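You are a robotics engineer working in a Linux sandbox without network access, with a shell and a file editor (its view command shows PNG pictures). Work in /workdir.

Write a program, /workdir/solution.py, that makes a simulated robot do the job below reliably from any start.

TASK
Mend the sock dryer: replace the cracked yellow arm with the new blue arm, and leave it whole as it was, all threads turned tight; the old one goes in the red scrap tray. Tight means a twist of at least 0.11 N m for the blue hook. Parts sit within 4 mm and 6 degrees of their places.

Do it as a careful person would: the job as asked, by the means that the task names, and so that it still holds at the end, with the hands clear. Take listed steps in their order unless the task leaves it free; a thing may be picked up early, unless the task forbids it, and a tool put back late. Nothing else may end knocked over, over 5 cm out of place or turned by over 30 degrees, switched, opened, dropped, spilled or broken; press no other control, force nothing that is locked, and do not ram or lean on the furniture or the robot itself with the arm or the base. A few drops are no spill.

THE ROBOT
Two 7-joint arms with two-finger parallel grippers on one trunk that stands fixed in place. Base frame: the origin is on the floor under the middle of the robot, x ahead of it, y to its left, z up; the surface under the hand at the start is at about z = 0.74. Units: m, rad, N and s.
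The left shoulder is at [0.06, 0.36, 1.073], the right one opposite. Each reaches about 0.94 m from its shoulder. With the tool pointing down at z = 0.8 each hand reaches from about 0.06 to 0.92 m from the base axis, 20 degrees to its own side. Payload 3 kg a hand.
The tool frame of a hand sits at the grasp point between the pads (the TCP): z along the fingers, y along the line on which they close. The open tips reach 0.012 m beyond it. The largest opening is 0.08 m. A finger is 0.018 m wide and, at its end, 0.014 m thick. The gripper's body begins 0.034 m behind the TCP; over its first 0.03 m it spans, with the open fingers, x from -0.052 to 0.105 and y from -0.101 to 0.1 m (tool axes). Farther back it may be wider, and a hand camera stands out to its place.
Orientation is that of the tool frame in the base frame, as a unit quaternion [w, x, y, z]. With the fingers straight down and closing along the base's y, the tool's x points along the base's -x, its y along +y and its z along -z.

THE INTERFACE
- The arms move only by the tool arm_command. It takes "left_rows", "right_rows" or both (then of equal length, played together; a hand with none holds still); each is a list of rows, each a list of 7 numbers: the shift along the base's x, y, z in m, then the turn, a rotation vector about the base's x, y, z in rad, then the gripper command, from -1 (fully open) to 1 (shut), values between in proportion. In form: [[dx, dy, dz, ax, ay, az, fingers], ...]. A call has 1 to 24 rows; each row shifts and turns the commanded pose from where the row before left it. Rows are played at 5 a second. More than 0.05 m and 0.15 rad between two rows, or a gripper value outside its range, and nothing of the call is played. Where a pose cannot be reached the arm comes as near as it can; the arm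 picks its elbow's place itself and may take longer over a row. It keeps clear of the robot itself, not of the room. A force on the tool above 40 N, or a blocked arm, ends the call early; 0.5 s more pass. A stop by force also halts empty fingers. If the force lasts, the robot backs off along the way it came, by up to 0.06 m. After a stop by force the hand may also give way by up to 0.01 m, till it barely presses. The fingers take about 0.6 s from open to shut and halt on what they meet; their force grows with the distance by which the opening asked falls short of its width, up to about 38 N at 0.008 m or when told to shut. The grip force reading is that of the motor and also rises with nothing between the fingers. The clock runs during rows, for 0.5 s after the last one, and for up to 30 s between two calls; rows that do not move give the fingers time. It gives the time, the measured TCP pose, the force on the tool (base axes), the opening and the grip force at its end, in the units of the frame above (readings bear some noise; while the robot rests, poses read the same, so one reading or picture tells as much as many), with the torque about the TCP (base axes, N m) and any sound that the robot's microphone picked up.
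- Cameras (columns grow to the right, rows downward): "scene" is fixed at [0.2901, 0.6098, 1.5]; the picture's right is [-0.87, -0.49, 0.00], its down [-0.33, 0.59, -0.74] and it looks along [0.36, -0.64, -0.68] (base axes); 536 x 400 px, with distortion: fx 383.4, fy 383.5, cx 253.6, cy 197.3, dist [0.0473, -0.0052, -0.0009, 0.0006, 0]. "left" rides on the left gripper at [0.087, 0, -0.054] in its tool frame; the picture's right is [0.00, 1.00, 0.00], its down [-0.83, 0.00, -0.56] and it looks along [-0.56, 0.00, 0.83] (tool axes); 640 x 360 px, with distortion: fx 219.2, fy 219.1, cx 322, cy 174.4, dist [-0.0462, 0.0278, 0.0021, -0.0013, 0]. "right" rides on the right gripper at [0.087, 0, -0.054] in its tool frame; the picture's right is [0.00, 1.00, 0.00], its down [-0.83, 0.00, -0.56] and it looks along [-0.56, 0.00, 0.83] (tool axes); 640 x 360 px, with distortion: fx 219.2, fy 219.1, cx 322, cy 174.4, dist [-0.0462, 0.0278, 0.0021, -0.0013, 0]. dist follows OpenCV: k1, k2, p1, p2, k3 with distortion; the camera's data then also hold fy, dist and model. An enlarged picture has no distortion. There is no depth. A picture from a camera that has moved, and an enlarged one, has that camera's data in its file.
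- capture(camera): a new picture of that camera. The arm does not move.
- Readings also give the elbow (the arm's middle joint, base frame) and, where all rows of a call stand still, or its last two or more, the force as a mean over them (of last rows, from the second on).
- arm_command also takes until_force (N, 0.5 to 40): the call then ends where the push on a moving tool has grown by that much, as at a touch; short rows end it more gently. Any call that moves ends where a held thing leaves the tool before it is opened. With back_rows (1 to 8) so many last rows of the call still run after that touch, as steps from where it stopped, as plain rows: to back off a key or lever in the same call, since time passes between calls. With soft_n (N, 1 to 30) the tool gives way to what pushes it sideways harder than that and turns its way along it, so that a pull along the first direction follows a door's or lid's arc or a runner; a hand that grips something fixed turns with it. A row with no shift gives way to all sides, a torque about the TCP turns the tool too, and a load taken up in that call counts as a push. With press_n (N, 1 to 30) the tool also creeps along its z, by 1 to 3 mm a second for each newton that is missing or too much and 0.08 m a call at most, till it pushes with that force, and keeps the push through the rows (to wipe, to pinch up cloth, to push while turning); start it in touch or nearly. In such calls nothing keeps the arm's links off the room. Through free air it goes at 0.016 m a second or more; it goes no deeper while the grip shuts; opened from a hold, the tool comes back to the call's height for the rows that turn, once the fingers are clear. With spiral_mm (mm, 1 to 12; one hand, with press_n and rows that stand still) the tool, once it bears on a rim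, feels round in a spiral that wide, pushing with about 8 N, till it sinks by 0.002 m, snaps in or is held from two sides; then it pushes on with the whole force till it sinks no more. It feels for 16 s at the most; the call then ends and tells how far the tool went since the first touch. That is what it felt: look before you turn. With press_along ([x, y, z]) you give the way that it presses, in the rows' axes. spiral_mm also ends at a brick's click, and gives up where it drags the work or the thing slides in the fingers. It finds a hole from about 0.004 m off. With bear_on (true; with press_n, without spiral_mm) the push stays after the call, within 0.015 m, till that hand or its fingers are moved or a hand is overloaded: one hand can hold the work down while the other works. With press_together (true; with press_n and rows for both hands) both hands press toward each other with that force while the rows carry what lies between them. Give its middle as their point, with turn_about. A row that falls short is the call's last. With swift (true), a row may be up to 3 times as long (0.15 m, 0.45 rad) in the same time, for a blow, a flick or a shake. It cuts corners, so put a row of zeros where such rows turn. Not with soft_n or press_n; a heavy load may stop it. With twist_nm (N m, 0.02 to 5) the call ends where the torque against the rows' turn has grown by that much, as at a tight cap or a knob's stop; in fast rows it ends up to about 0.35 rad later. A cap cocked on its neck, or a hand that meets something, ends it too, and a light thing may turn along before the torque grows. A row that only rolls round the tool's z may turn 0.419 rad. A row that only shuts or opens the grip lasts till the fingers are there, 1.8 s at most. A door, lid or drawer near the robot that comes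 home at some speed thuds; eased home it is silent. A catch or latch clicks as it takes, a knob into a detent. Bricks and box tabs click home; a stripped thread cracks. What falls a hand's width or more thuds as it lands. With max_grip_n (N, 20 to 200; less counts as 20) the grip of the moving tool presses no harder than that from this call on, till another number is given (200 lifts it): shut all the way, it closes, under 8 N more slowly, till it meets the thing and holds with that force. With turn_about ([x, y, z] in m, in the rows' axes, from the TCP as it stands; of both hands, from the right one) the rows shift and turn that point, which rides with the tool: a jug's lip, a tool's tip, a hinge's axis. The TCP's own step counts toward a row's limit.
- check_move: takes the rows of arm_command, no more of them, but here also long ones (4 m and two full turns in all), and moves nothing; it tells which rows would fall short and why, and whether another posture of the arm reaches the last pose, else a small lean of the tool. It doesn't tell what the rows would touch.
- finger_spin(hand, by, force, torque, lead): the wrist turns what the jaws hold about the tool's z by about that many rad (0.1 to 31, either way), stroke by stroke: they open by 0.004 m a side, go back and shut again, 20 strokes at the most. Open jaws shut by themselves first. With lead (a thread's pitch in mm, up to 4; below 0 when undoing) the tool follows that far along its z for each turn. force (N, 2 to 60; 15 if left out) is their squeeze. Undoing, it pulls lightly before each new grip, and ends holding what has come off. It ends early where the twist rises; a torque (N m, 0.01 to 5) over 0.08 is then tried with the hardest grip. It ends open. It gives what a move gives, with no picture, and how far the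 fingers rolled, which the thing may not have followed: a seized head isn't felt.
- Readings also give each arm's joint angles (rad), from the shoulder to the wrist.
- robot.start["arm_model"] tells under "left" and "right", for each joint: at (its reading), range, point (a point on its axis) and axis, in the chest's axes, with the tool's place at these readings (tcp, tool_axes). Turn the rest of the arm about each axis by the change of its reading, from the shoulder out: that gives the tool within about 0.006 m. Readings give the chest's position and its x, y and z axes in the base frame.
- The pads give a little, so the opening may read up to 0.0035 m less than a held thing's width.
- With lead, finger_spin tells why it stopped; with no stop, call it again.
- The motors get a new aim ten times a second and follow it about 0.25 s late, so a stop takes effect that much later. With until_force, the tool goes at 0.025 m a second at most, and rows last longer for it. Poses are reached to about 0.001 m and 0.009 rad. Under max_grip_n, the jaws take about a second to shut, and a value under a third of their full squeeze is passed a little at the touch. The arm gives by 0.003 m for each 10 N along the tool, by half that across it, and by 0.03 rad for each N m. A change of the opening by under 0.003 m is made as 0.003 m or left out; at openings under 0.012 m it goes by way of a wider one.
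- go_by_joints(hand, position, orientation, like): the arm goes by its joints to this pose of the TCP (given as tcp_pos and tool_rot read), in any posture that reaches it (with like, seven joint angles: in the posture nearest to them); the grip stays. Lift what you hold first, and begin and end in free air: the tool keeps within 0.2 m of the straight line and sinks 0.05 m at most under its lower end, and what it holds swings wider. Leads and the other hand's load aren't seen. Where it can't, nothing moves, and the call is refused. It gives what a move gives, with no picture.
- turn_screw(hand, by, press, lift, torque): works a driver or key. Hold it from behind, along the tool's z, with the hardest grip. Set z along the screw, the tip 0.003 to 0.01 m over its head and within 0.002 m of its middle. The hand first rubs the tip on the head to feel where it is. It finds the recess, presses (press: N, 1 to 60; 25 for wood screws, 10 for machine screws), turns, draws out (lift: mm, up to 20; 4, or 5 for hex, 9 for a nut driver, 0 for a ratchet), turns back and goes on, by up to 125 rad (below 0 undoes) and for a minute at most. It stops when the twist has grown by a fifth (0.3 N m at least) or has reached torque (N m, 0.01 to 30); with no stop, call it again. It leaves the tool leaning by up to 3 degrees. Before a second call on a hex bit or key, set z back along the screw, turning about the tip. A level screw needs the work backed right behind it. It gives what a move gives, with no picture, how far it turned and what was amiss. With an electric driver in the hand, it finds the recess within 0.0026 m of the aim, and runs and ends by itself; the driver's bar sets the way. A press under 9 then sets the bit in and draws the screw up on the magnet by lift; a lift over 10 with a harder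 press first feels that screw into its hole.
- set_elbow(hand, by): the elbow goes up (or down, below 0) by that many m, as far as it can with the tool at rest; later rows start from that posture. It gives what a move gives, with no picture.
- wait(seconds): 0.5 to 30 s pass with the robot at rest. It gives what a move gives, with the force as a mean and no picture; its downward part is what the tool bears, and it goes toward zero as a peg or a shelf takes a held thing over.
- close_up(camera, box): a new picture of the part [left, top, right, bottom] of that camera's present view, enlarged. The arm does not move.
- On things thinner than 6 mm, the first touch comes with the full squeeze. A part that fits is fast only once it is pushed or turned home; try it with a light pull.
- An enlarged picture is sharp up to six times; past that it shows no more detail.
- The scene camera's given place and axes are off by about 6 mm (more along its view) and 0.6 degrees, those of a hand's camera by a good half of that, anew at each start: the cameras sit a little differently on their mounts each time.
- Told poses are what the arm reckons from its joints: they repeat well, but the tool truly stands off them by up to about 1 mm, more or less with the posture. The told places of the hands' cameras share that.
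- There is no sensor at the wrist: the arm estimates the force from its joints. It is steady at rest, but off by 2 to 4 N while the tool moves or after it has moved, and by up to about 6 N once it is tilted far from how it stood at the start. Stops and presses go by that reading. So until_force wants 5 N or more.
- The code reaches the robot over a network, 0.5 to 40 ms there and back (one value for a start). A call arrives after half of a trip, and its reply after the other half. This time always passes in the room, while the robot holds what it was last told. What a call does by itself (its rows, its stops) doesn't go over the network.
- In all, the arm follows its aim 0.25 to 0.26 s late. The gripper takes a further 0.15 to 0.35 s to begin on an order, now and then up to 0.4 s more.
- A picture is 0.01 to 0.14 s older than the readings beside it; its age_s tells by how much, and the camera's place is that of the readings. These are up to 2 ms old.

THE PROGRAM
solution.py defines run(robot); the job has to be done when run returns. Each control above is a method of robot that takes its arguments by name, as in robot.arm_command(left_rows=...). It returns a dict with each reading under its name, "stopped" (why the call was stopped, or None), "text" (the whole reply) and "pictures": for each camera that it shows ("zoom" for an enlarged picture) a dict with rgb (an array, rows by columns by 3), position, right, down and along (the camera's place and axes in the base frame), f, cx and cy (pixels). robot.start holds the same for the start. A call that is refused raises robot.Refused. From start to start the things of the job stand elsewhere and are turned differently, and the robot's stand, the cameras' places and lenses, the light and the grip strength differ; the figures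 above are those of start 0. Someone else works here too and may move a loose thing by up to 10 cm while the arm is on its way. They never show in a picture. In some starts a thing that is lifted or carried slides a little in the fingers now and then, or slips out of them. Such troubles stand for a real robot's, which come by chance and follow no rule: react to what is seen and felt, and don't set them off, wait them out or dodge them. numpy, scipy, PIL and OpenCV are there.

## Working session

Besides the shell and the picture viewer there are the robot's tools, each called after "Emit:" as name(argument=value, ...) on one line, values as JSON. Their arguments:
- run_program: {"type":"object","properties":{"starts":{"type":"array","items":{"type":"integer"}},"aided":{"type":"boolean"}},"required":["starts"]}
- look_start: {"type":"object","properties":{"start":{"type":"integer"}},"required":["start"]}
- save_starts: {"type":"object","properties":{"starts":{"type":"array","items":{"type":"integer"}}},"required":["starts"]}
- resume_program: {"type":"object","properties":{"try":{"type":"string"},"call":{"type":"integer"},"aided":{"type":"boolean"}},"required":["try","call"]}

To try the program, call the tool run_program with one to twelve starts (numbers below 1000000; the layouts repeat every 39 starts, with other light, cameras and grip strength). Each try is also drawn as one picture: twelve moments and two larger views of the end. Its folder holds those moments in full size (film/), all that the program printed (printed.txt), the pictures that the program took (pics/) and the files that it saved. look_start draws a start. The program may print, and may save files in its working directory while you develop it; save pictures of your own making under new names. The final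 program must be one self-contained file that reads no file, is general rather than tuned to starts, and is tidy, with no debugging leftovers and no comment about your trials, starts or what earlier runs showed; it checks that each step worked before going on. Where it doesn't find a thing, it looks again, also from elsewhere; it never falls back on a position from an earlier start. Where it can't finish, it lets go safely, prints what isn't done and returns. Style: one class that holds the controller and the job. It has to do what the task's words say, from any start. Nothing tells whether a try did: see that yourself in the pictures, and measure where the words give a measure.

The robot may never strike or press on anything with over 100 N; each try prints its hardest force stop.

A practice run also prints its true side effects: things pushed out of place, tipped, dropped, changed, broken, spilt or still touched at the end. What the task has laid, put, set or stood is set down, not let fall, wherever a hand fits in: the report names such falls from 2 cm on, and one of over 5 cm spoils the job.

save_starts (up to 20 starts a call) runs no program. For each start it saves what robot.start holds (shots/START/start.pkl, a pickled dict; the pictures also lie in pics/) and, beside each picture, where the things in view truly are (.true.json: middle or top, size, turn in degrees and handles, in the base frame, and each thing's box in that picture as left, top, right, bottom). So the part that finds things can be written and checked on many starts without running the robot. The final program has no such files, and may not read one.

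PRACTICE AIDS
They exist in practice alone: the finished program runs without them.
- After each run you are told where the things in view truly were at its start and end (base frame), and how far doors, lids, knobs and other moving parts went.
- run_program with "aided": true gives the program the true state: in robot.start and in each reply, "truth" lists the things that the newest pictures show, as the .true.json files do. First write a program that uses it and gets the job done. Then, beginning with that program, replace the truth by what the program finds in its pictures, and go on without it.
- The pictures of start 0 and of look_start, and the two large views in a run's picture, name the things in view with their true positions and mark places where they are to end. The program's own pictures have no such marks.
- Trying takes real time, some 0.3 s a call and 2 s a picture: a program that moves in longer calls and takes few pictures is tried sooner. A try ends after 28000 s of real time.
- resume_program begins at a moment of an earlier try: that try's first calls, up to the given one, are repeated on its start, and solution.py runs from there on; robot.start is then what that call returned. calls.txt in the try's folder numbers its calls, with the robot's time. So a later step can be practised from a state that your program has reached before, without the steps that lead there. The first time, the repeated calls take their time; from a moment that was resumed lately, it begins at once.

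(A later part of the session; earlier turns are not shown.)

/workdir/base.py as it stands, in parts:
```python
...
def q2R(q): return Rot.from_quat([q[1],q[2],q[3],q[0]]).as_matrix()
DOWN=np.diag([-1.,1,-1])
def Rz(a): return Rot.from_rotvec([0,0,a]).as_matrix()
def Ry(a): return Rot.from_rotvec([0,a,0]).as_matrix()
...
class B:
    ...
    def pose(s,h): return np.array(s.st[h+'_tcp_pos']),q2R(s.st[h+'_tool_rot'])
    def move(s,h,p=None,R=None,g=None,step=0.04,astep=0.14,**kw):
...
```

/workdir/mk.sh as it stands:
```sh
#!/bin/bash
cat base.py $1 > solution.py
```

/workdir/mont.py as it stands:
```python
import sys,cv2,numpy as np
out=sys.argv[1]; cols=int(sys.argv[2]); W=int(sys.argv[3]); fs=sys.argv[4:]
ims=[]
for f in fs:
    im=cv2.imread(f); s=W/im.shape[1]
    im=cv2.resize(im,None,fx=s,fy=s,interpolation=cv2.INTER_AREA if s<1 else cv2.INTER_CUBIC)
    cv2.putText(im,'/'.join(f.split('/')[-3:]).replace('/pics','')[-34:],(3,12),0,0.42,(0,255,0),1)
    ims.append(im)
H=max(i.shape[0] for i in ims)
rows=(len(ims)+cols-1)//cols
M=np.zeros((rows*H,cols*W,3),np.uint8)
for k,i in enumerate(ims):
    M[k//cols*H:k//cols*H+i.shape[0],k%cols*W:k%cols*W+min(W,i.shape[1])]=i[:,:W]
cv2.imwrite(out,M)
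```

View /workdir/m.png

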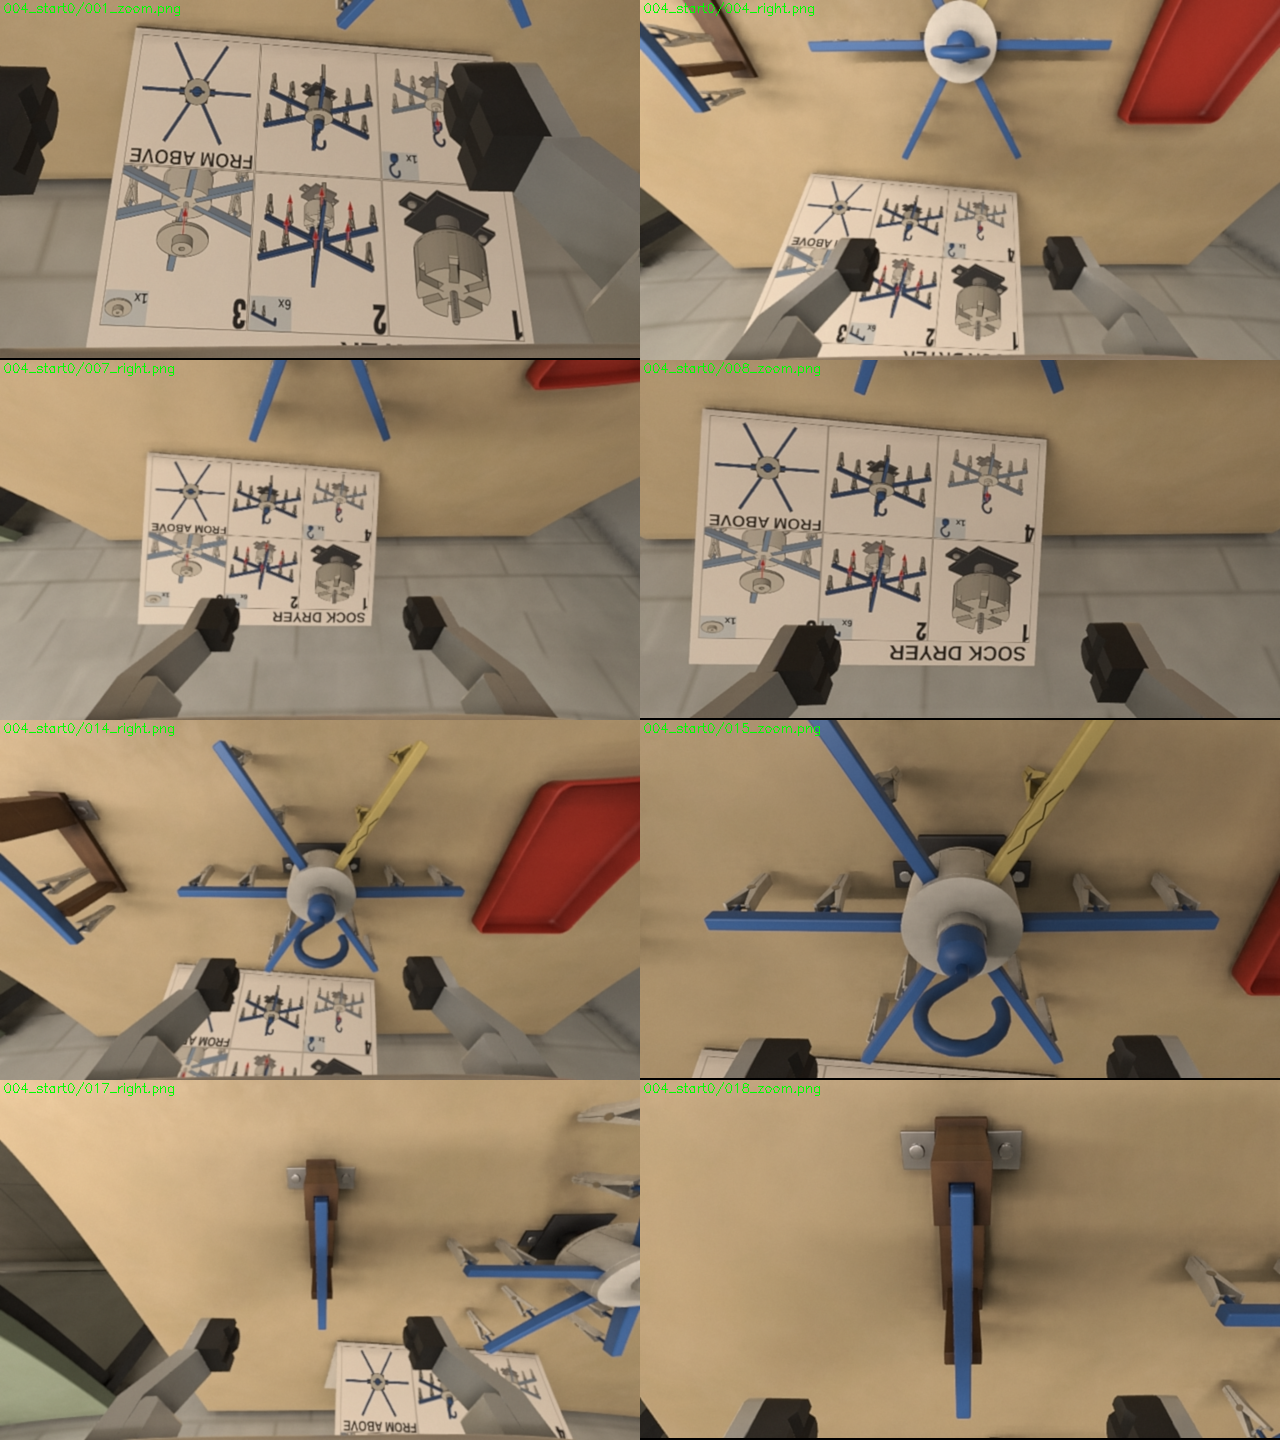

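```bash
cd /workdir; cat >> base.py <<'E'
    def zoom(s,h,P,half=0.05,cam=None):
        """close-up around world point P"""
        p,R=s.pose(h)
        c=p+R@np.array([0.087,0,-0.054])
        rt=R@np.array([0,1.,0]); dn=R@np.array([-0.827,0,-0.562]); al=R@np.array([-0.562,0,0.827])
        d=np.array(P)-c; z=d@al
        u=322+219.2*(d@rt)/z; v=174.4+219.2*(d@dn)/z; hw=219.2*half/z; hh=hw*9/16
        return s.r.close_up(camera=h,box=[int(max(0,u-hw)),int(max(0,v-hh)),int(min(640,u+hw)),int(min(360,v+hh))])
    def lookat(s,h,c,P,up=(0,0,1)):
        """put camera at c looking at P; up = direction which is picture-down (fingers side)"""
        c=np.array(c,float); al=np.array(P)-c; al/=np.linalg.norm(al)
        dn=np.array(up,float); dn-=al*(dn@al); dn/=np.linalg.norm(dn); rt=np.cross(dn,al)
        T=np.array([[0,1.,0],[-0.827,0,-0.562],[-0.562,0,0.827]]).T
        R=np.array([rt,dn,al]).T@T.T
        R=Rot.from_matrix(R).as_matrix()
        return s.move(h,c-R@np.array([0.087,0,-0.054]),R)
E
cat > e2.py <<'E'
def run(robot):
    b=B(robot)
    b.move('left',[0.4,0.5,1.1],DOWN)
    b.move('right',[0.80,-0.05,1.02],Ry(-0.55)@DOWN)
    robot.capture(camera='right')
    b.move('right',[0.84,-0.05,0.97],Ry(-0.3)@DOWN)
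    robot.capture(camera='right')
    b.move('right',[0.80,-0.05,1.02],Ry(-0.55)@DOWN)
    for u in (130,220,310):
        for v in (70,140,200):
            robot.close_up(camera='right',box=[u,v,u+128,v+72])
    b.move('right',[0.55,-0.05,1.05],DOWN)
    b.lookat('right',[0.46,-0.05,0.92],[0.68,-0.05,0.85])
    robot.capture(camera='right')
    b.zoom('right',[0.68,-0.05,0.875],0.1)
    b.zoom('right',[0.68,-0.05,0.83],0.06)
    b.zoom('right',[0.6,0.0,0.785],0.09)
    b.move('right',[0.55,-0.2,1.05],DOWN)
    b.move('right',[0.67,-0.38,0.95],Rz(np.pi/2)@DOWN)
    b.lookat('right',[0.67,-0.56,0.88],[0.67,-0.38,0.79])
    robot.capture(camera='right')
    b.zoom('right',[0.67,-0.38,0.79],0.1)
    b.zoom('right',[0.61,-0.38,0.81],0.05)
E
./mk.sh e2.py
```

```text
(no output)
```

Emit:
run_program(starts=[0], aided=true)

```text
start 0: the program ran to its end; ended at 19 s after 27 calls; force stops 0; side effects: none; picture: runs/005_start0/film.png
truly, at the start (base frame, m): blue arm middle [0.68, -0.145, 0.785], turned -90.0 degrees; blue arm middle [0.762, -0.097, 0.785], turned -30.0 degrees; blue arm middle [0.762, -0.003, 0.785], turned 30.0 degrees; blue arm middle [0.68, 0.044, 0.785], turned 90.0 degrees; blue arm middle [0.673, -0.38, 0.797], turned 0.0 degrees; blue arm middle [0.598, -0.097, 0.785], turned -150.0 degrees; hub lid middle [0.68, -0.05, 0.83], turned -90.0 degrees; blue hook middle [0.68, -0.05, 0.882], turned -90.0 degrees; cracked yellow arm middle [0.598, -0.003, 0.785], turned 150.0 degrees; scrap tray top [0.68, 0.29, 0.744], turned -90.0 degrees; red scrap tray middle [0.68, 0.29, 0.755], turned -90.0 degrees
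truly, at the end (base frame, m): blue arm middle [0.68, -0.145, 0.785], turned -90.0 degrees; blue arm middle [0.762, -0.097, 0.785], turned -30.0 degrees; blue arm middle [0.762, -0.003, 0.785], turned 30.0 degrees; blue arm middle [0.68, 0.044, 0.785], turned 90.0 degrees; blue arm middle [0.673, -0.38, 0.797], turned 0.0 degrees; blue arm middle [0.598, -0.097, 0.785], turned -150.0 degrees; hub lid middle [0.68, -0.05, 0.83], turned -90.0 degrees; blue hook middle [0.68, -0.05, 0.882], turned -90.0 degrees; cracked yellow arm middle [0.598, -0.003, 0.785], turned 150.0 degrees; scrap tray top [0.68, 0.29, 0.744], turned -90.0 degrees
move left [0.4 0.5 1.1] -> [0.3996, 0.5005, 1.0996] F [-0.5, -0.2, -3.3] M [-0.08, -0.09, 0.0] op 0.0801
move right [ 0.8  -0.05  1.02] -> [0.7996, -0.0506, 1.0203] F [2.4, 1.1, -0.1] M [0.06, 0.25, -0.27] op 0.0801
move right [ 0.84 -0.05  0.97] -> [0.8399, -0.0488, 0.97] F [0.5, 0.3, 1.2] M [0.07, 0.04, -0.07] op 0.0801
move right [ 0.8  -0.05  1.02] -> [0.8004, -0.0509, 1.0193] F [1.4, 0.7, 1.2] M [-0.05, 0.24, -0.24] op 0.0801
move right [ 0.55 -0.05  1.05] -> [0.5497, -0.0492, 1.0506] F [0.0, -0.6, -0.5] M [0.23, 0.04, 0.05] op 0.0801
move right [ 0.5618 -0.05    0.9313] -> [0.5617, -0.0501, 0.9324] F [1.1, 2.0, 1.4] M [-0.14, 0.16, -0.32] op 0.0801
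move right [ 0.55 -0.2   1.05] -> [0.5501, -0.2005, 1.0489] F [2.7, -0.4, 0.4] M [0.01, 0.46, -0.1] op 0.0801
move right [ 0.67 -0.38  0.95] -> [0.6708, -0.3802, 0.9509] F [1.9, -0.8, 0.1] M [0.2, 0.25, -0.03] op 0.0801
move right [ 0.67   -0.4577  0.8754] -> [0.6702, -0.4587, 0.8754] F [1.5, -0.9, 1.1] M [-0.02, 0.31, 0.07] op 0.0801
```

```bash
cd /workdir; P=runs/005_start0/pics; ls $P/*.png | xargs -n1 basename | tr '\n' ' '; python3 - <<'E'
import cv2,glob
fs=sorted(glob.glob('/workdir/runs/005_start0/pics/*zoom.png'))[:9]
import numpy as np
ims=[cv2.rotate(cv2.imread(f),cv2.ROTATE_180) for f in fs][::-1]
M=np.hstack([np.vstack(ims[i*3:i*3+3]) for i in range(3)])
cv2.imwrite('/workdir/m.png',M)
E
python3 mont.py m2.png 2 640 $(ls $P/*.png | tail -7)
```

```text
000_left.png 000_right.png 000_scene.png 004_right.png 006_right.png 008_zoom.png 009_zoom.png 010_zoom.png 011_zoom.png 012_zoom.png 013_zoom.png 014_zoom.png 015_zoom.png 016_zoom.png 020_right.png 021_zoom.png 022_zoom.png 023_zoom.png 028_right.png 029_zoom.png 030_zoom.png 
```

View /workdir/m.png

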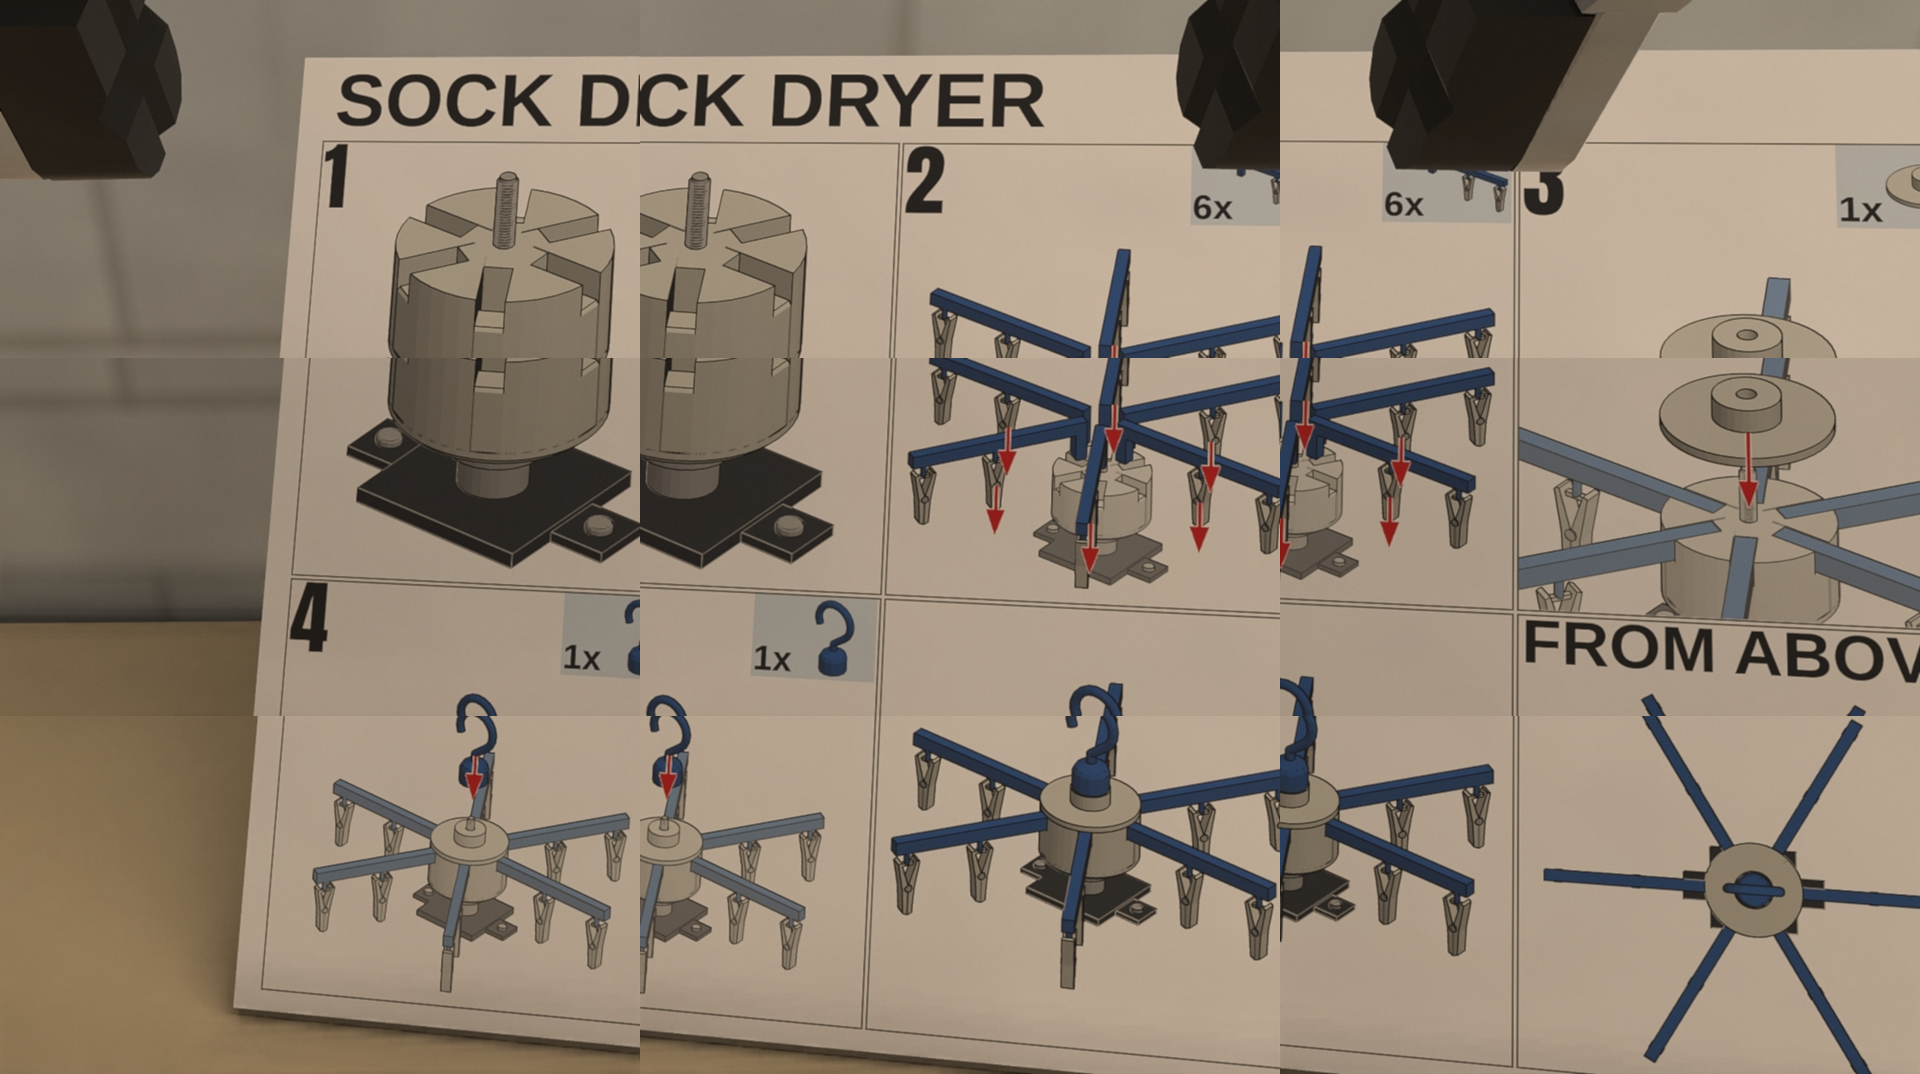

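View /workdir/m2.png

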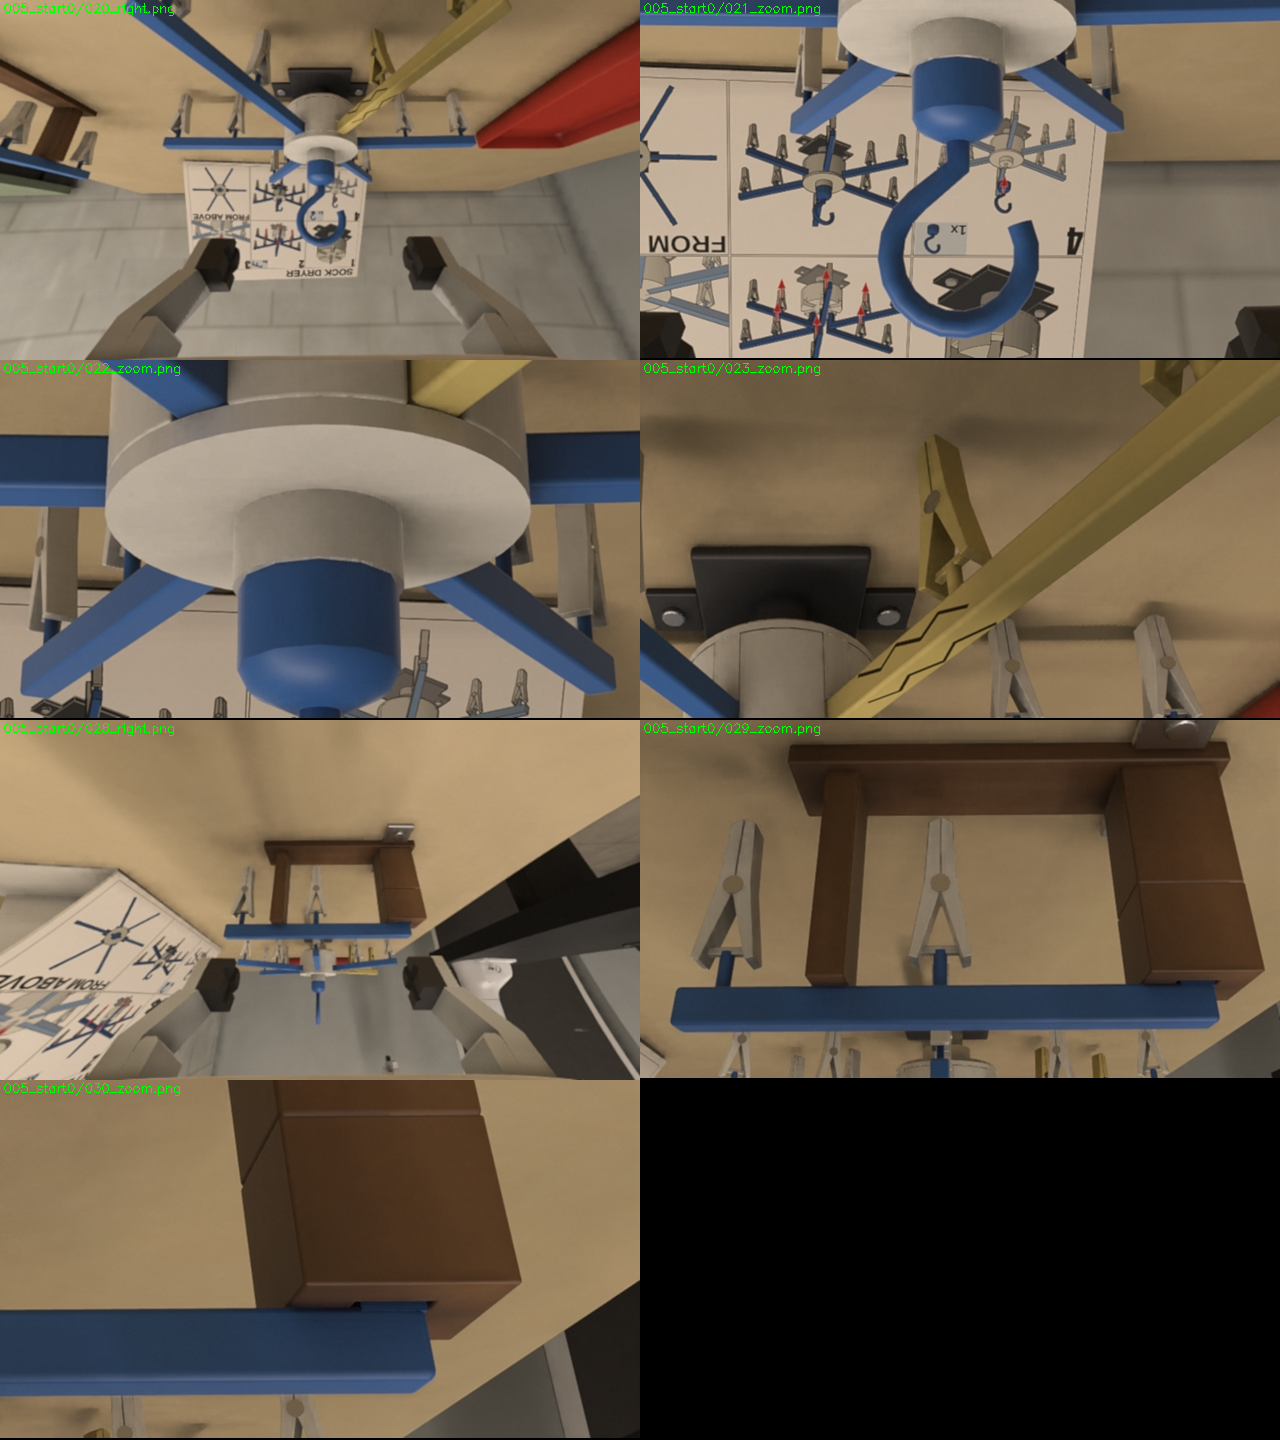

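```bash
cd /workdir; python3 mont.py m.png 5 384 $(for s in $(seq 0 39); do echo shots/$s/pics/000_right.png; done)
```

```text
(no output)
```

View /workdir/m.png

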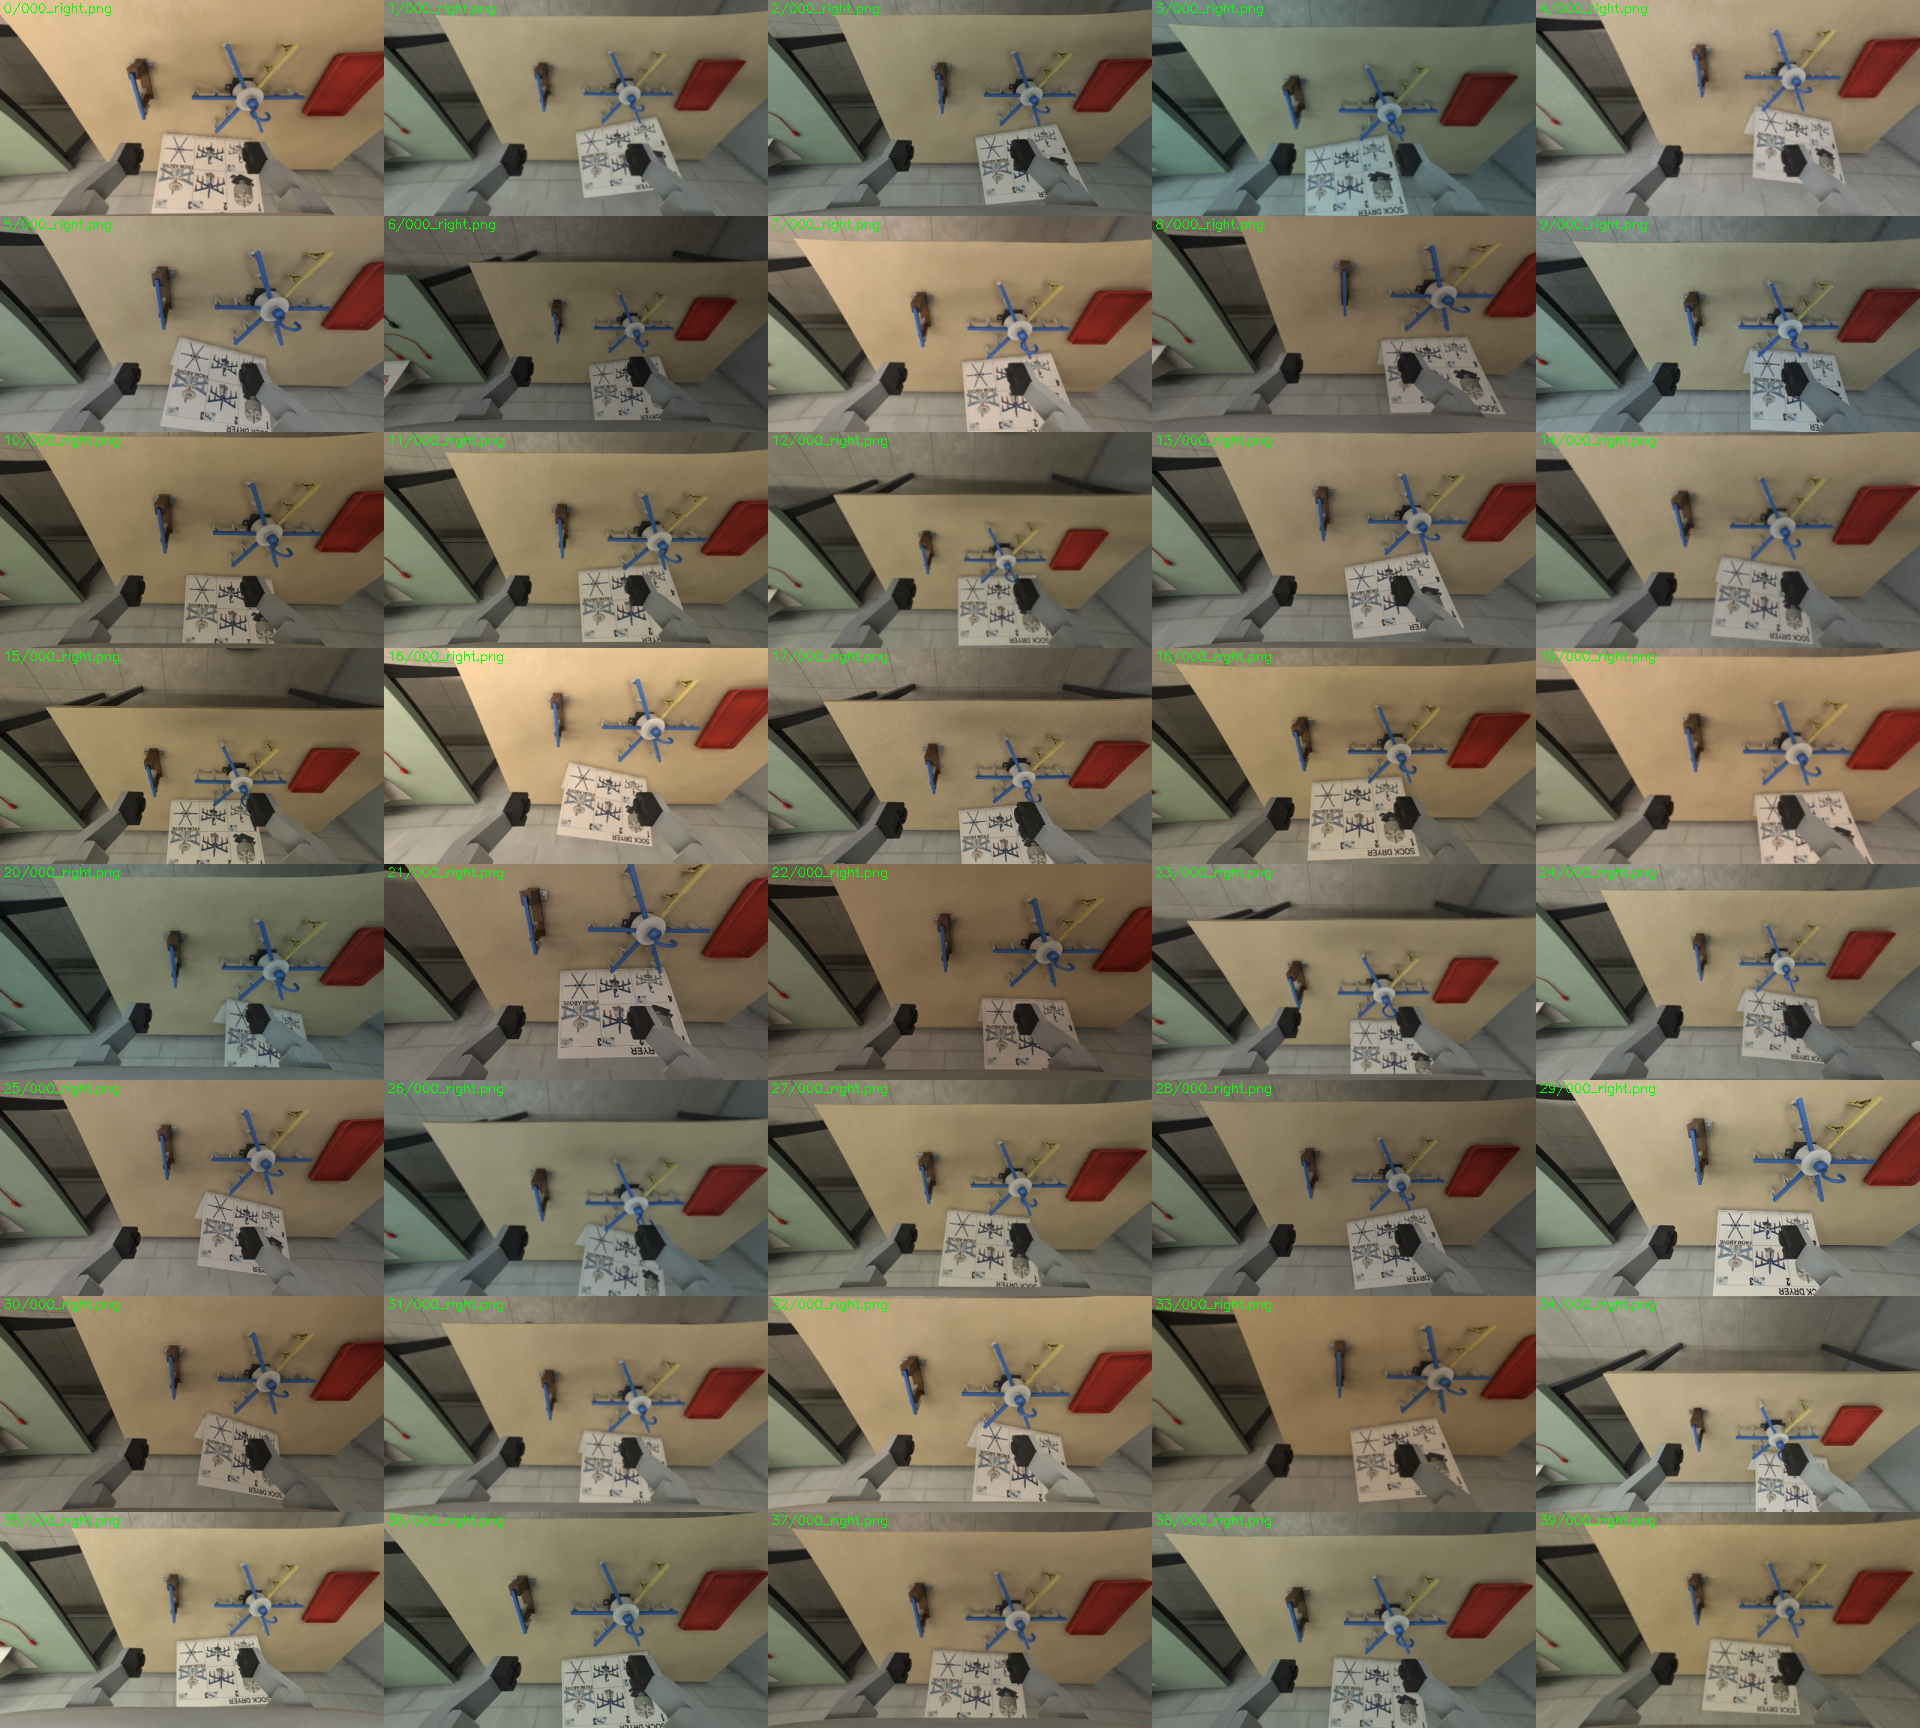

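```bash
cd /workdir; python3 - <<'E'
import pickle,numpy as np
from base import *
np.set_printoptions(precision=4,suppress=True,linewidth=200)
for s in range(0,40,2):
    d=pickle.load(open(f'shots/{s}/start.pkl','rb'))
    for h in ['right','left']:
        p=np.array(d[h+'_tcp_pos']);R=q2R(d[h+'_tool_rot']);c=d['pictures'][h]
        print(s,h,p,R.T@(c['position']-p),R.T@c['along'],R.T@c['right'],c['f'],c['cx'],c['cy'],c['rgb'].shape[:2],c['dist'][:2])
E
```

```text
0 right [ 0.5584 -0.2203  1.1002] [ 0.0867 -0.0002 -0.0523] [-0.5622  0.0004  0.827 ] [0.0013 1.     0.0005] 219.2 322.0 174.4 (360, 640) [-0.0462  0.0278]
0 left [0.6499 0.1535 1.1669] [ 0.086  -0.0005 -0.0536] [-0.5612  0.0005  0.8277] [ 0.0001  1.     -0.0006] 219.2 322.0 174.4 (360, 640) [-0.0462  0.0278]
2 right [ 0.5749 -0.3575  1.1761] [ 0.0864 -0.0003 -0.0522] [-0.5615  0.0001  0.8275] [-0.0001  1.     -0.0001] 219.2 322.0 174.4 (360, 640) [-0.0462  0.0278]
2 left [0.4758 0.0983 1.2088] [ 0.0861 -0.0005 -0.0534] [-0.5617  0.0015  0.8274] [ 0.0001  1.     -0.0017] 219.2 322.0 174.4 (360, 640) [-0.0462  0.0278]
4 right [ 0.5829 -0.2739  1.199 ] [ 0.0863  0.     -0.0523] [-0.5616 -0.0015  0.8274] [0.     1.     0.0018] 219.2 322.0 174.4 (360, 640) [-0.0462  0.0278]
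4 left [0.5212 0.1226 1.2064] [ 0.0857 -0.0002 -0.0535] [-0.5624 -0.0015  0.8268] [-0.0003  1.      0.0016] 219.2 322.0 174.4 (360, 640) [-0.0462  0.0278]
6 right [ 0.5279 -0.3399  1.1985] [ 0.0864 -0.0001 -0.0523] [-0.5621 -0.0005  0.827 ] [0.0017 1.     0.0017] 219.2 322.0 174.4 (360, 640) [-0.0462  0.0278]
6 left [0.5995 0.2008 1.152 ] [ 0.0856 -0.0003 -0.0533] [-0.5625 -0.0001  0.8268] [0.0013 1.     0.0009] 219.2 322.0 174.4 (360, 640) [-0.0462  0.0278]
8 right [ 0.5873 -0.3714  1.166 ] [ 0.0871 -0.0004 -0.0519] [-0.5632 -0.0001  0.8263] [0.0004 1.     0.0004] 219.2 322.0 174.4 (360, 640) [-0.0462  0.0278]
8 left [0.5502 0.2313 1.1342] [ 0.0856 -0.0004 -0.0534] [-0.5622 -0.0001  0.8271] [0.0003 1.     0.0003] 219.2 322.0 174.4 (360, 640) [-0.0462  0.0278]
10 right [ 0.5484 -0.2868  1.105 ] [ 0.0866 -0.0002 -0.0522] [-0.5639  0.0004  0.8259] [ 0.0004  1.     -0.0002] 219.2 322.0 174.4 (360, 640) [-0.0462  0.0278]
10 left [0.5567 0.1892 1.1544] [ 0.086  -0.0005 -0.0534] [-0.5627  0.0013  0.8267] [ 0.0019  1.     -0.0003] 219.2 322.0 174.4 (360, 640) [-0.0462  0.0278]
12 right [ 0.4302 -0.3323  1.157 ] [ 0.0864 -0.0006 -0.0519] [-0.5634 -0.0005  0.8262] [-0.0012  1.     -0.0003] 219.2 322.0 174.4 (360, 640) [-0.0462  0.0278]
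12 left [0.5673 0.1519 1.1643] [ 0.0858 -0.0001 -0.0537] [-0.5629  0.0002  0.8266] [-0.0014  1.     -0.0013] 219.2 322.0 174.4 (360, 640) [-0.0462  0.0278]
14 right [ 0.5417 -0.2272  1.1384] [ 0.0864 -0.0003 -0.0526] [-0.5633 -0.0009  0.8262] [0.     1.     0.0011] 219.2 322.0 174.4 (360, 640) [-0.0462  0.0278]
14 left [0.586  0.1893 1.1776] [ 0.0859 -0.0005 -0.0534] [-0.5632  0.0002  0.8264] [0.0006 1.     0.0003] 219.2 322.0 174.4 (360, 640) [-0.0462  0.0278]
16 right [ 0.5819 -0.2584  1.19  ] [ 0.0865 -0.0005 -0.0524] [-0.5627  0.0022  0.8266] [ 0.0002  1.     -0.0025] 219.2 322.0 174.4 (360, 640) [-0.0462  0.0278]
16 left [0.5435 0.1908 1.182 ] [ 0.086  -0.0004 -0.0535] [-0.5635  0.0016  0.8262] [ 0.0008  1.     -0.0014] 219.2 322.0 174.4 (360, 640) [-0.0462  0.0278]
18 right [ 0.5198 -0.1839  1.1348] [ 0.0864 -0.0003 -0.0525] [-0.5626  0.0005  0.8268] [ 0.0001  1.     -0.0007] 219.2 322.0 174.4 (360, 640) [-0.0462  0.0278]
18 left [0.5222 0.2198 1.1429] [ 0.086  -0.     -0.0533] [-0.5637 -0.      0.826 ] [-0.0012  1.     -0.0007] 219.2 322.0 174.4 (360, 640) [-0.0462  0.0278]
20 right [ 0.526  -0.3122  1.1107] [ 0.0863 -0.0001 -0.0526] [-0.5622 -0.0013  0.827 ] [-0.0019  1.      0.0003] 219.2 322.0 174.4 (360, 640) [-0.0462  0.0278]
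20 left [0.5748 0.1923 1.1486] [ 0.0857 -0.0002 -0.0536] [-0.5617  0.0001  0.8273] [-0.0016  1.     -0.0012] 219.2 322.0 174.4 (360, 640) [-0.0462  0.0278]
22 right [ 0.5783 -0.3216  1.1341] [ 0.0864 -0.0006 -0.0526] [-0.5623  0.0001  0.827 ] [0.0005 1.     0.0002] 219.2 322.0 174.4 (360, 640) [-0.0462  0.0278]
22 left [0.6392 0.1501 1.1117] [ 0.0858 -0.0002 -0.0535] [-0.5629 -0.0007  0.8265] [-0.0001  1.      0.0008] 219.2 322.0 174.4 (360, 640) [-0.0462  0.0278]
24 right [ 0.4867 -0.26    1.1967] [ 0.0864 -0.0002 -0.0526] [-0.5625 -0.0009  0.8268] [-0.0004  1.      0.0008] 219.2 322.0 174.4 (360, 640) [-0.0462  0.0278]
24 left [0.6788 0.1653 1.1201] [ 0.086  -0.0004 -0.0533] [-0.5631 -0.0001  0.8264] [-0.0005  1.     -0.0002] 219.2 322.0 174.4 (360, 640) [-0.0462  0.0278]
26 right [ 0.4498 -0.2479  1.1049] [ 0.0863 -0.0001 -0.0525] [-0.5609 -0.0007  0.8279] [0.0004 1.     0.0011] 219.2 322.0 174.4 (360, 640) [-0.0462  0.0278]
26 left [0.6205 0.2672 1.1258] [ 0.0859 -0.0004 -0.0537] [-0.5611 -0.0001  0.8277] [0.0009 1.     0.0007] 219.2 322.0 174.4 (360, 640) [-0.0462  0.0278]
28 right [ 0.5041 -0.1451  1.1679] [ 0.0864 -0.0004 -0.0526] [-0.5618 -0.0007  0.8274] [0.0012 1.     0.0017] 219.2 322.0 174.4 (360, 640) [-0.0462  0.0278]
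28 left [0.503  0.3129 1.1032] [ 0.0858 -0.0004 -0.0533] [-0.5623  0.0002  0.8269] [0.0024 1.     0.0014] 219.2 322.0 174.4 (360, 640) [-0.0462  0.0278]
30 right [ 0.5707 -0.3061  1.1773] [ 0.0862 -0.0002 -0.0523] [-0.5628  0.002   0.8266] [ 0.0007  1.     -0.0019] 219.2 322.0 174.4 (360, 640) [-0.0462  0.0278]
30 left [0.4906 0.2024 1.1402] [ 0.0859 -0.0006 -0.0535] [-0.5632  0.0019  0.8263] [ 0.0007  1.     -0.0019] 219.2 322.0 174.4 (360, 640) [-0.0462  0.0278]
32 right [ 0.5479 -0.2216  1.111 ] [ 0.0861 -0.0003 -0.0524] [-0.5612 -0.0003  0.8278] [0.0001 1.     0.0004] 219.2 322.0 174.4 (360, 640) [-0.0462  0.0278]
32 left [0.6244 0.2223 1.1223] [ 0.0855 -0.0004 -0.0536] [-0.5614 -0.0008  0.8276] [-0.0003  1.      0.0007] 219.2 322.0 174.4 (360, 640) [-0.0462  0.0278]
34 right [ 0.4412 -0.2982  1.1217] [ 0.0861 -0.0003 -0.0524] [-0.5618  0.0011  0.8273] [ 0.0002  1.     -0.0013] 219.2 322.0 174.4 (360, 640) [-0.0462  0.0278]
34 left [0.5258 0.1045 1.1984] [ 0.0859 -0.0004 -0.0534] [-0.5626  0.0006  0.8267] [ 0.0006  1.     -0.0004] 219.2 322.0 174.4 (360, 640) [-0.0462  0.0278]
36 right [ 0.5351 -0.2562  1.116 ] [ 0.0863 -0.0002 -0.0524] [-0.5623 -0.0008  0.827 ] [-0.0001  1.      0.0009] 219.2 322.0 174.4 (360, 640) [-0.0462  0.0278]
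36 left [0.5403 0.1489 1.1234] [ 0.0859  0.     -0.0538] [-0.5615  0.0003  0.8274] [0.0008 1.     0.0001] 219.2 322.0 174.4 (360, 640) [-0.0462  0.0278]
38 right [ 0.5025 -0.3156  1.1125] [ 0.0863 -0.0002 -0.0524] [-0.5615 -0.0008  0.8275] [-0.0013  1.      0.0001] 219.2 322.0 174.4 (360, 640) [-0.0462  0.0278]
38 left [0.3344 0.0321 1.1386] [ 0.0857 -0.0003 -0.0537] [-0.5615 -0.0001  0.8274] [-0.0004  1.     -0.0002] 219.2 322.0 174.4 (360, 640) [-0.0462  0.0278]
```

```bash
cd /workdir; cat >> base.py <<'E'
    def truth(s,name=None,cam='scene'):
        r=s.r.capture(camera=cam)
        for t in r['truth'] if isinstance(r['truth'],list) else r['truth']['things']:
            if name is None or name in t['name']: print('   T',t['name'],t.get('centre'),t.get('yaw'),t.get('tilt'),t.get('foot_top_z'))
    def rows(s,h,rows,**kw):
        s.st=s.r.arm_command(**{h+'_rows':[list(map(float,r)) for r in rows]},**kw); s.g[h]=rows[-1][6]
        st=s.st; p,R=s.pose(h)
        print('rows t',st['time'],st[h+'_tcp_pos'],'yaw %.1f'%np.degrees(np.arctan2(-R[1,0],-R[0,0])),'F',st[h+'_contact_force'],'M',st[h+'_moment'],'op',st[h+'_opening'],st[h+'_gripper_force'],'stop',st['stopped'],[l for l in st['text'].split('\n') if not l.startswith(('left_','right_','time','chest'))])
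        return st
    def grip(s,h,g,**kw): return s.rows(h,[[0,0,0,0,0,0,g]],**kw)
E
cat > e3.py <<'E'
def run(robot):
    b=B(robot); h='right'
    b.move('left',[0.3,0.6,1.1],DOWN)
    H=np.array([0.68,-0.05,0.])
    R=Rz(-np.pi/2)@DOWN
    b.move(h,H+[0,0,1.0],R,g=0)
    print(b.st['text'])
    robot.capture(camera=h)
    b.move(h,H+[0,0,0.917],R)
    robot.capture(camera=h)
    b.rows(h,[[0,0,0,0,0,0,1]]*4)
    robot.capture(camera=h)
    b.truth('hook',h)
    for i in range(8):
        b.rows(h,[[0,0,0,0,0,0.05 if i<4 else 0.1,1]]*2+[[0,0,0,0,0,0,1]]*2)
    b.truth('hook',h)
    for i in range(4):
        b.rows(h,[[0,0,0,0,0,(np.pi-1.2)/8,1]]*2+[[0,0,0,0,0,0,1]]*2)
    b.truth('hook',h)
    for k in range(3):
        b.grip(h,0)
        b.move(h,b.pose(h)[0]+[0,0,0.03])
        b.rows(h,[[0,0,0,0,0,-np.pi/8,0]]*8)
        b.move(h,H+[0,0,0.917+0.0006*(k+1)],R)
        b.rows(h,[[0,0,0,0,0,0,1]]*4)
        for i in range(2):
            b.rows(h,[[0,0,0,0,0,np.pi/8,1]]*4+[[0,0,0,0,0,0,1]]*2)
        b.truth('hook',h)
    b.zoom(h,H+[0,0,0.85],0.04)
    b.grip(h,0)
    b.move(h,b.pose(h)[0]+[0,0,0.06])
E
./mk.sh e3.py
```

```text
(no output)
```

Emit:
run_program(starts=[0], aided=true)

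```text
start 0: the program ran to its end; ended at 59 s after 49 calls; force stops 0; side effects: none; picture: runs/006_start0/film.png
truly, at the start (base frame, m): blue arm middle [0.68, -0.145, 0.785], turned -90.0 degrees; blue arm middle [0.762, -0.097, 0.785], turned -30.0 degrees; blue arm middle [0.762, -0.003, 0.785], turned 30.0 degrees; blue arm middle [0.68, 0.044, 0.785], turned 90.0 degrees; blue arm middle [0.673, -0.38, 0.797], turned 0.0 degrees; blue arm middle [0.598, -0.097, 0.785], turned -150.0 degrees; hub lid middle [0.68, -0.05, 0.83], turned -90.0 degrees; blue hook middle [0.68, -0.05, 0.882], turned -90.0 degrees; cracked yellow arm middle [0.598, -0.003, 0.785], turned 150.0 degrees; scrap tray top [0.68, 0.29, 0.744], turned -90.0 degrees; red scrap tray middle [0.68, 0.29, 0.755], turned -90.0 degrees
truly, at the end (base frame, m): blue arm middle [0.68, -0.145, 0.785], turned -90.0 degrees; blue arm middle [0.762, -0.097, 0.785], turned -30.0 degrees; blue arm middle [0.762, -0.003, 0.785], turned 30.0 degrees; blue arm middle [0.68, 0.044, 0.785], turned 90.0 degrees; blue arm middle [0.673, -0.38, 0.797], turned 0.0 degrees; blue arm middle [0.598, -0.097, 0.785], turned -150.0 degrees; hub lid middle [0.68, -0.05, 0.83], turned -90.0 degrees; blue hook middle [0.68, -0.05, 0.884], turned -89.0 degrees; cracked yellow arm middle [0.598, -0.003, 0.785], turned 150.0 degrees; scrap tray top [0.68, 0.29, 0.744], turned -90.0 degrees; leaflet middle [1.025, -0.155, 0.873], turned -97.0 degrees; red scrap tray middle [0.68, 0.29, 0.755], turned -90.0 degrees
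l's z of: [3.142, -2.967]"]
move right [ 0.6801 -0.0507  0.9487] -> [0.6799, -0.0494, 0.9474] F [1.2, 1.8, 0.9] M [-0.1, 0.16, 0.01] op 0.04
rows t 40.3 [0.6802, -0.0498, 0.9482] yaw -90.2 F [0.9, 0.7, 1.3] M [0.1, 0.23, -0.05] op 0.04 0.0 stop None ["right joints allow a turn about the tool's z of: [0.0, -6.109]"]
move right [ 0.68   -0.05    0.9182] -> [0.6796, -0.0493, 0.9193] F [-0.3, 0.2, 0.7] M [0.04, 0.01, -0.05] op 0.04
rows t 42.8 [0.68, -0.0493, 0.9178] yaw -89.5 F [1.1, -0.4, 0.0] M [0.06, 0.04, 0.04] op 0.007 37.2 stop None ["right joints allow a turn about the tool's z of: [0.0, -6.109]"]
rows t 44.5 [0.6791, -0.05, 0.9181] yaw 0.8 F [-2.5, -4.3, 0.7] M [0.35, 0.04, 0.0] op 0.007 38.0 stop None ["right joints allow a turn about the tool's z of: [1.571, -4.538]"]
rows t 46.2 [0.6799, -0.0508, 0.9184] yaw 90.9 F [-1.8, -3.1, 0.2] M [-0.07, 0.12, 0.07] op 0.007 37.7 stop None ["right joints allow a turn about the tool's z of: [3.142, -2.967]"]
   T blue hook [0.68, -0.05, 0.883] 91.0 0 [0.841, 0.926]
rows t 47.8 [0.68, -0.0508, 0.9184] yaw 91.1 F [0.4, 1.2, -0.8] M [-0.07, 0.08, 0.07] op 0.04 0.1 stop None ["right joints allow a turn about the tool's z of: [3.142, -2.967]"]
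move right [ 0.68   -0.0508  0.9484] -> [0.6799, -0.0492, 0.9482] F [1.1, -0.1, -0.1] M [0.1, 0.16, 0.01] op 0.04
rows t 50.7 [0.6799, -0.05, 0.9475] yaw -89.9 F [1.2, 0.2, -2.5] M [0.07, 0.09, 0.01] op 0.04 0.1 stop None ["right joints allow a turn about the tool's z of: [0.0, -6.109]"]
move right [ 0.68   -0.05    0.9188] -> [0.6799, -0.0488, 0.9192] F [2.6, -0.2, -2.0] M [0.11, 0.23, 0.08] op 0.04
rows t 53.3 [0.6798, -0.049, 0.9191] yaw -89.7 F [2.5, 0.0, -2.3] M [0.12, 0.2, 0.06] op 0.007 38.3 stop None ["right joints allow a turn about the tool's z of: [0.0, -6.109]"]
rows t 55.0 [0.6794, -0.0499, 0.9196] yaw 1.0 F [-2.3, -1.6, 0.9] M [0.01, 0.13, -0.03] op 0.007 38.5 stop None ["right joints allow a turn about the tool's z of: [1.571, -4.538]"]
rows t 56.7 [0.6802, -0.0507, 0.9199] yaw 90.6 F [-1.7, -1.3, 1.3] M [-0.03, 0.18, -0.01] op 0.007 37.8 stop None ["right joints allow a turn about the tool's z of: [3.142, -2.967]"]
   T blue hook [0.68, -0.05, 0.884] -89.0 0 [0.841, 0.927]
rows t 58.3 [0.6802, -0.0508, 0.9199] yaw 91.0 F [0.4, 1.1, -0.7] M [-0.05, 0.07, -0.05] op 0.04 0.1 stop None ["right joints allow a turn about the tool's z of: [3.142, -2.967]"]
move right [ 0.6802 -0.0508  0.9799] -> [0.6799, -0.049, 0.9789] F [3.2, 0.5, 1.1] M [0.03, 0.33, -0.13] op 0.04
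```

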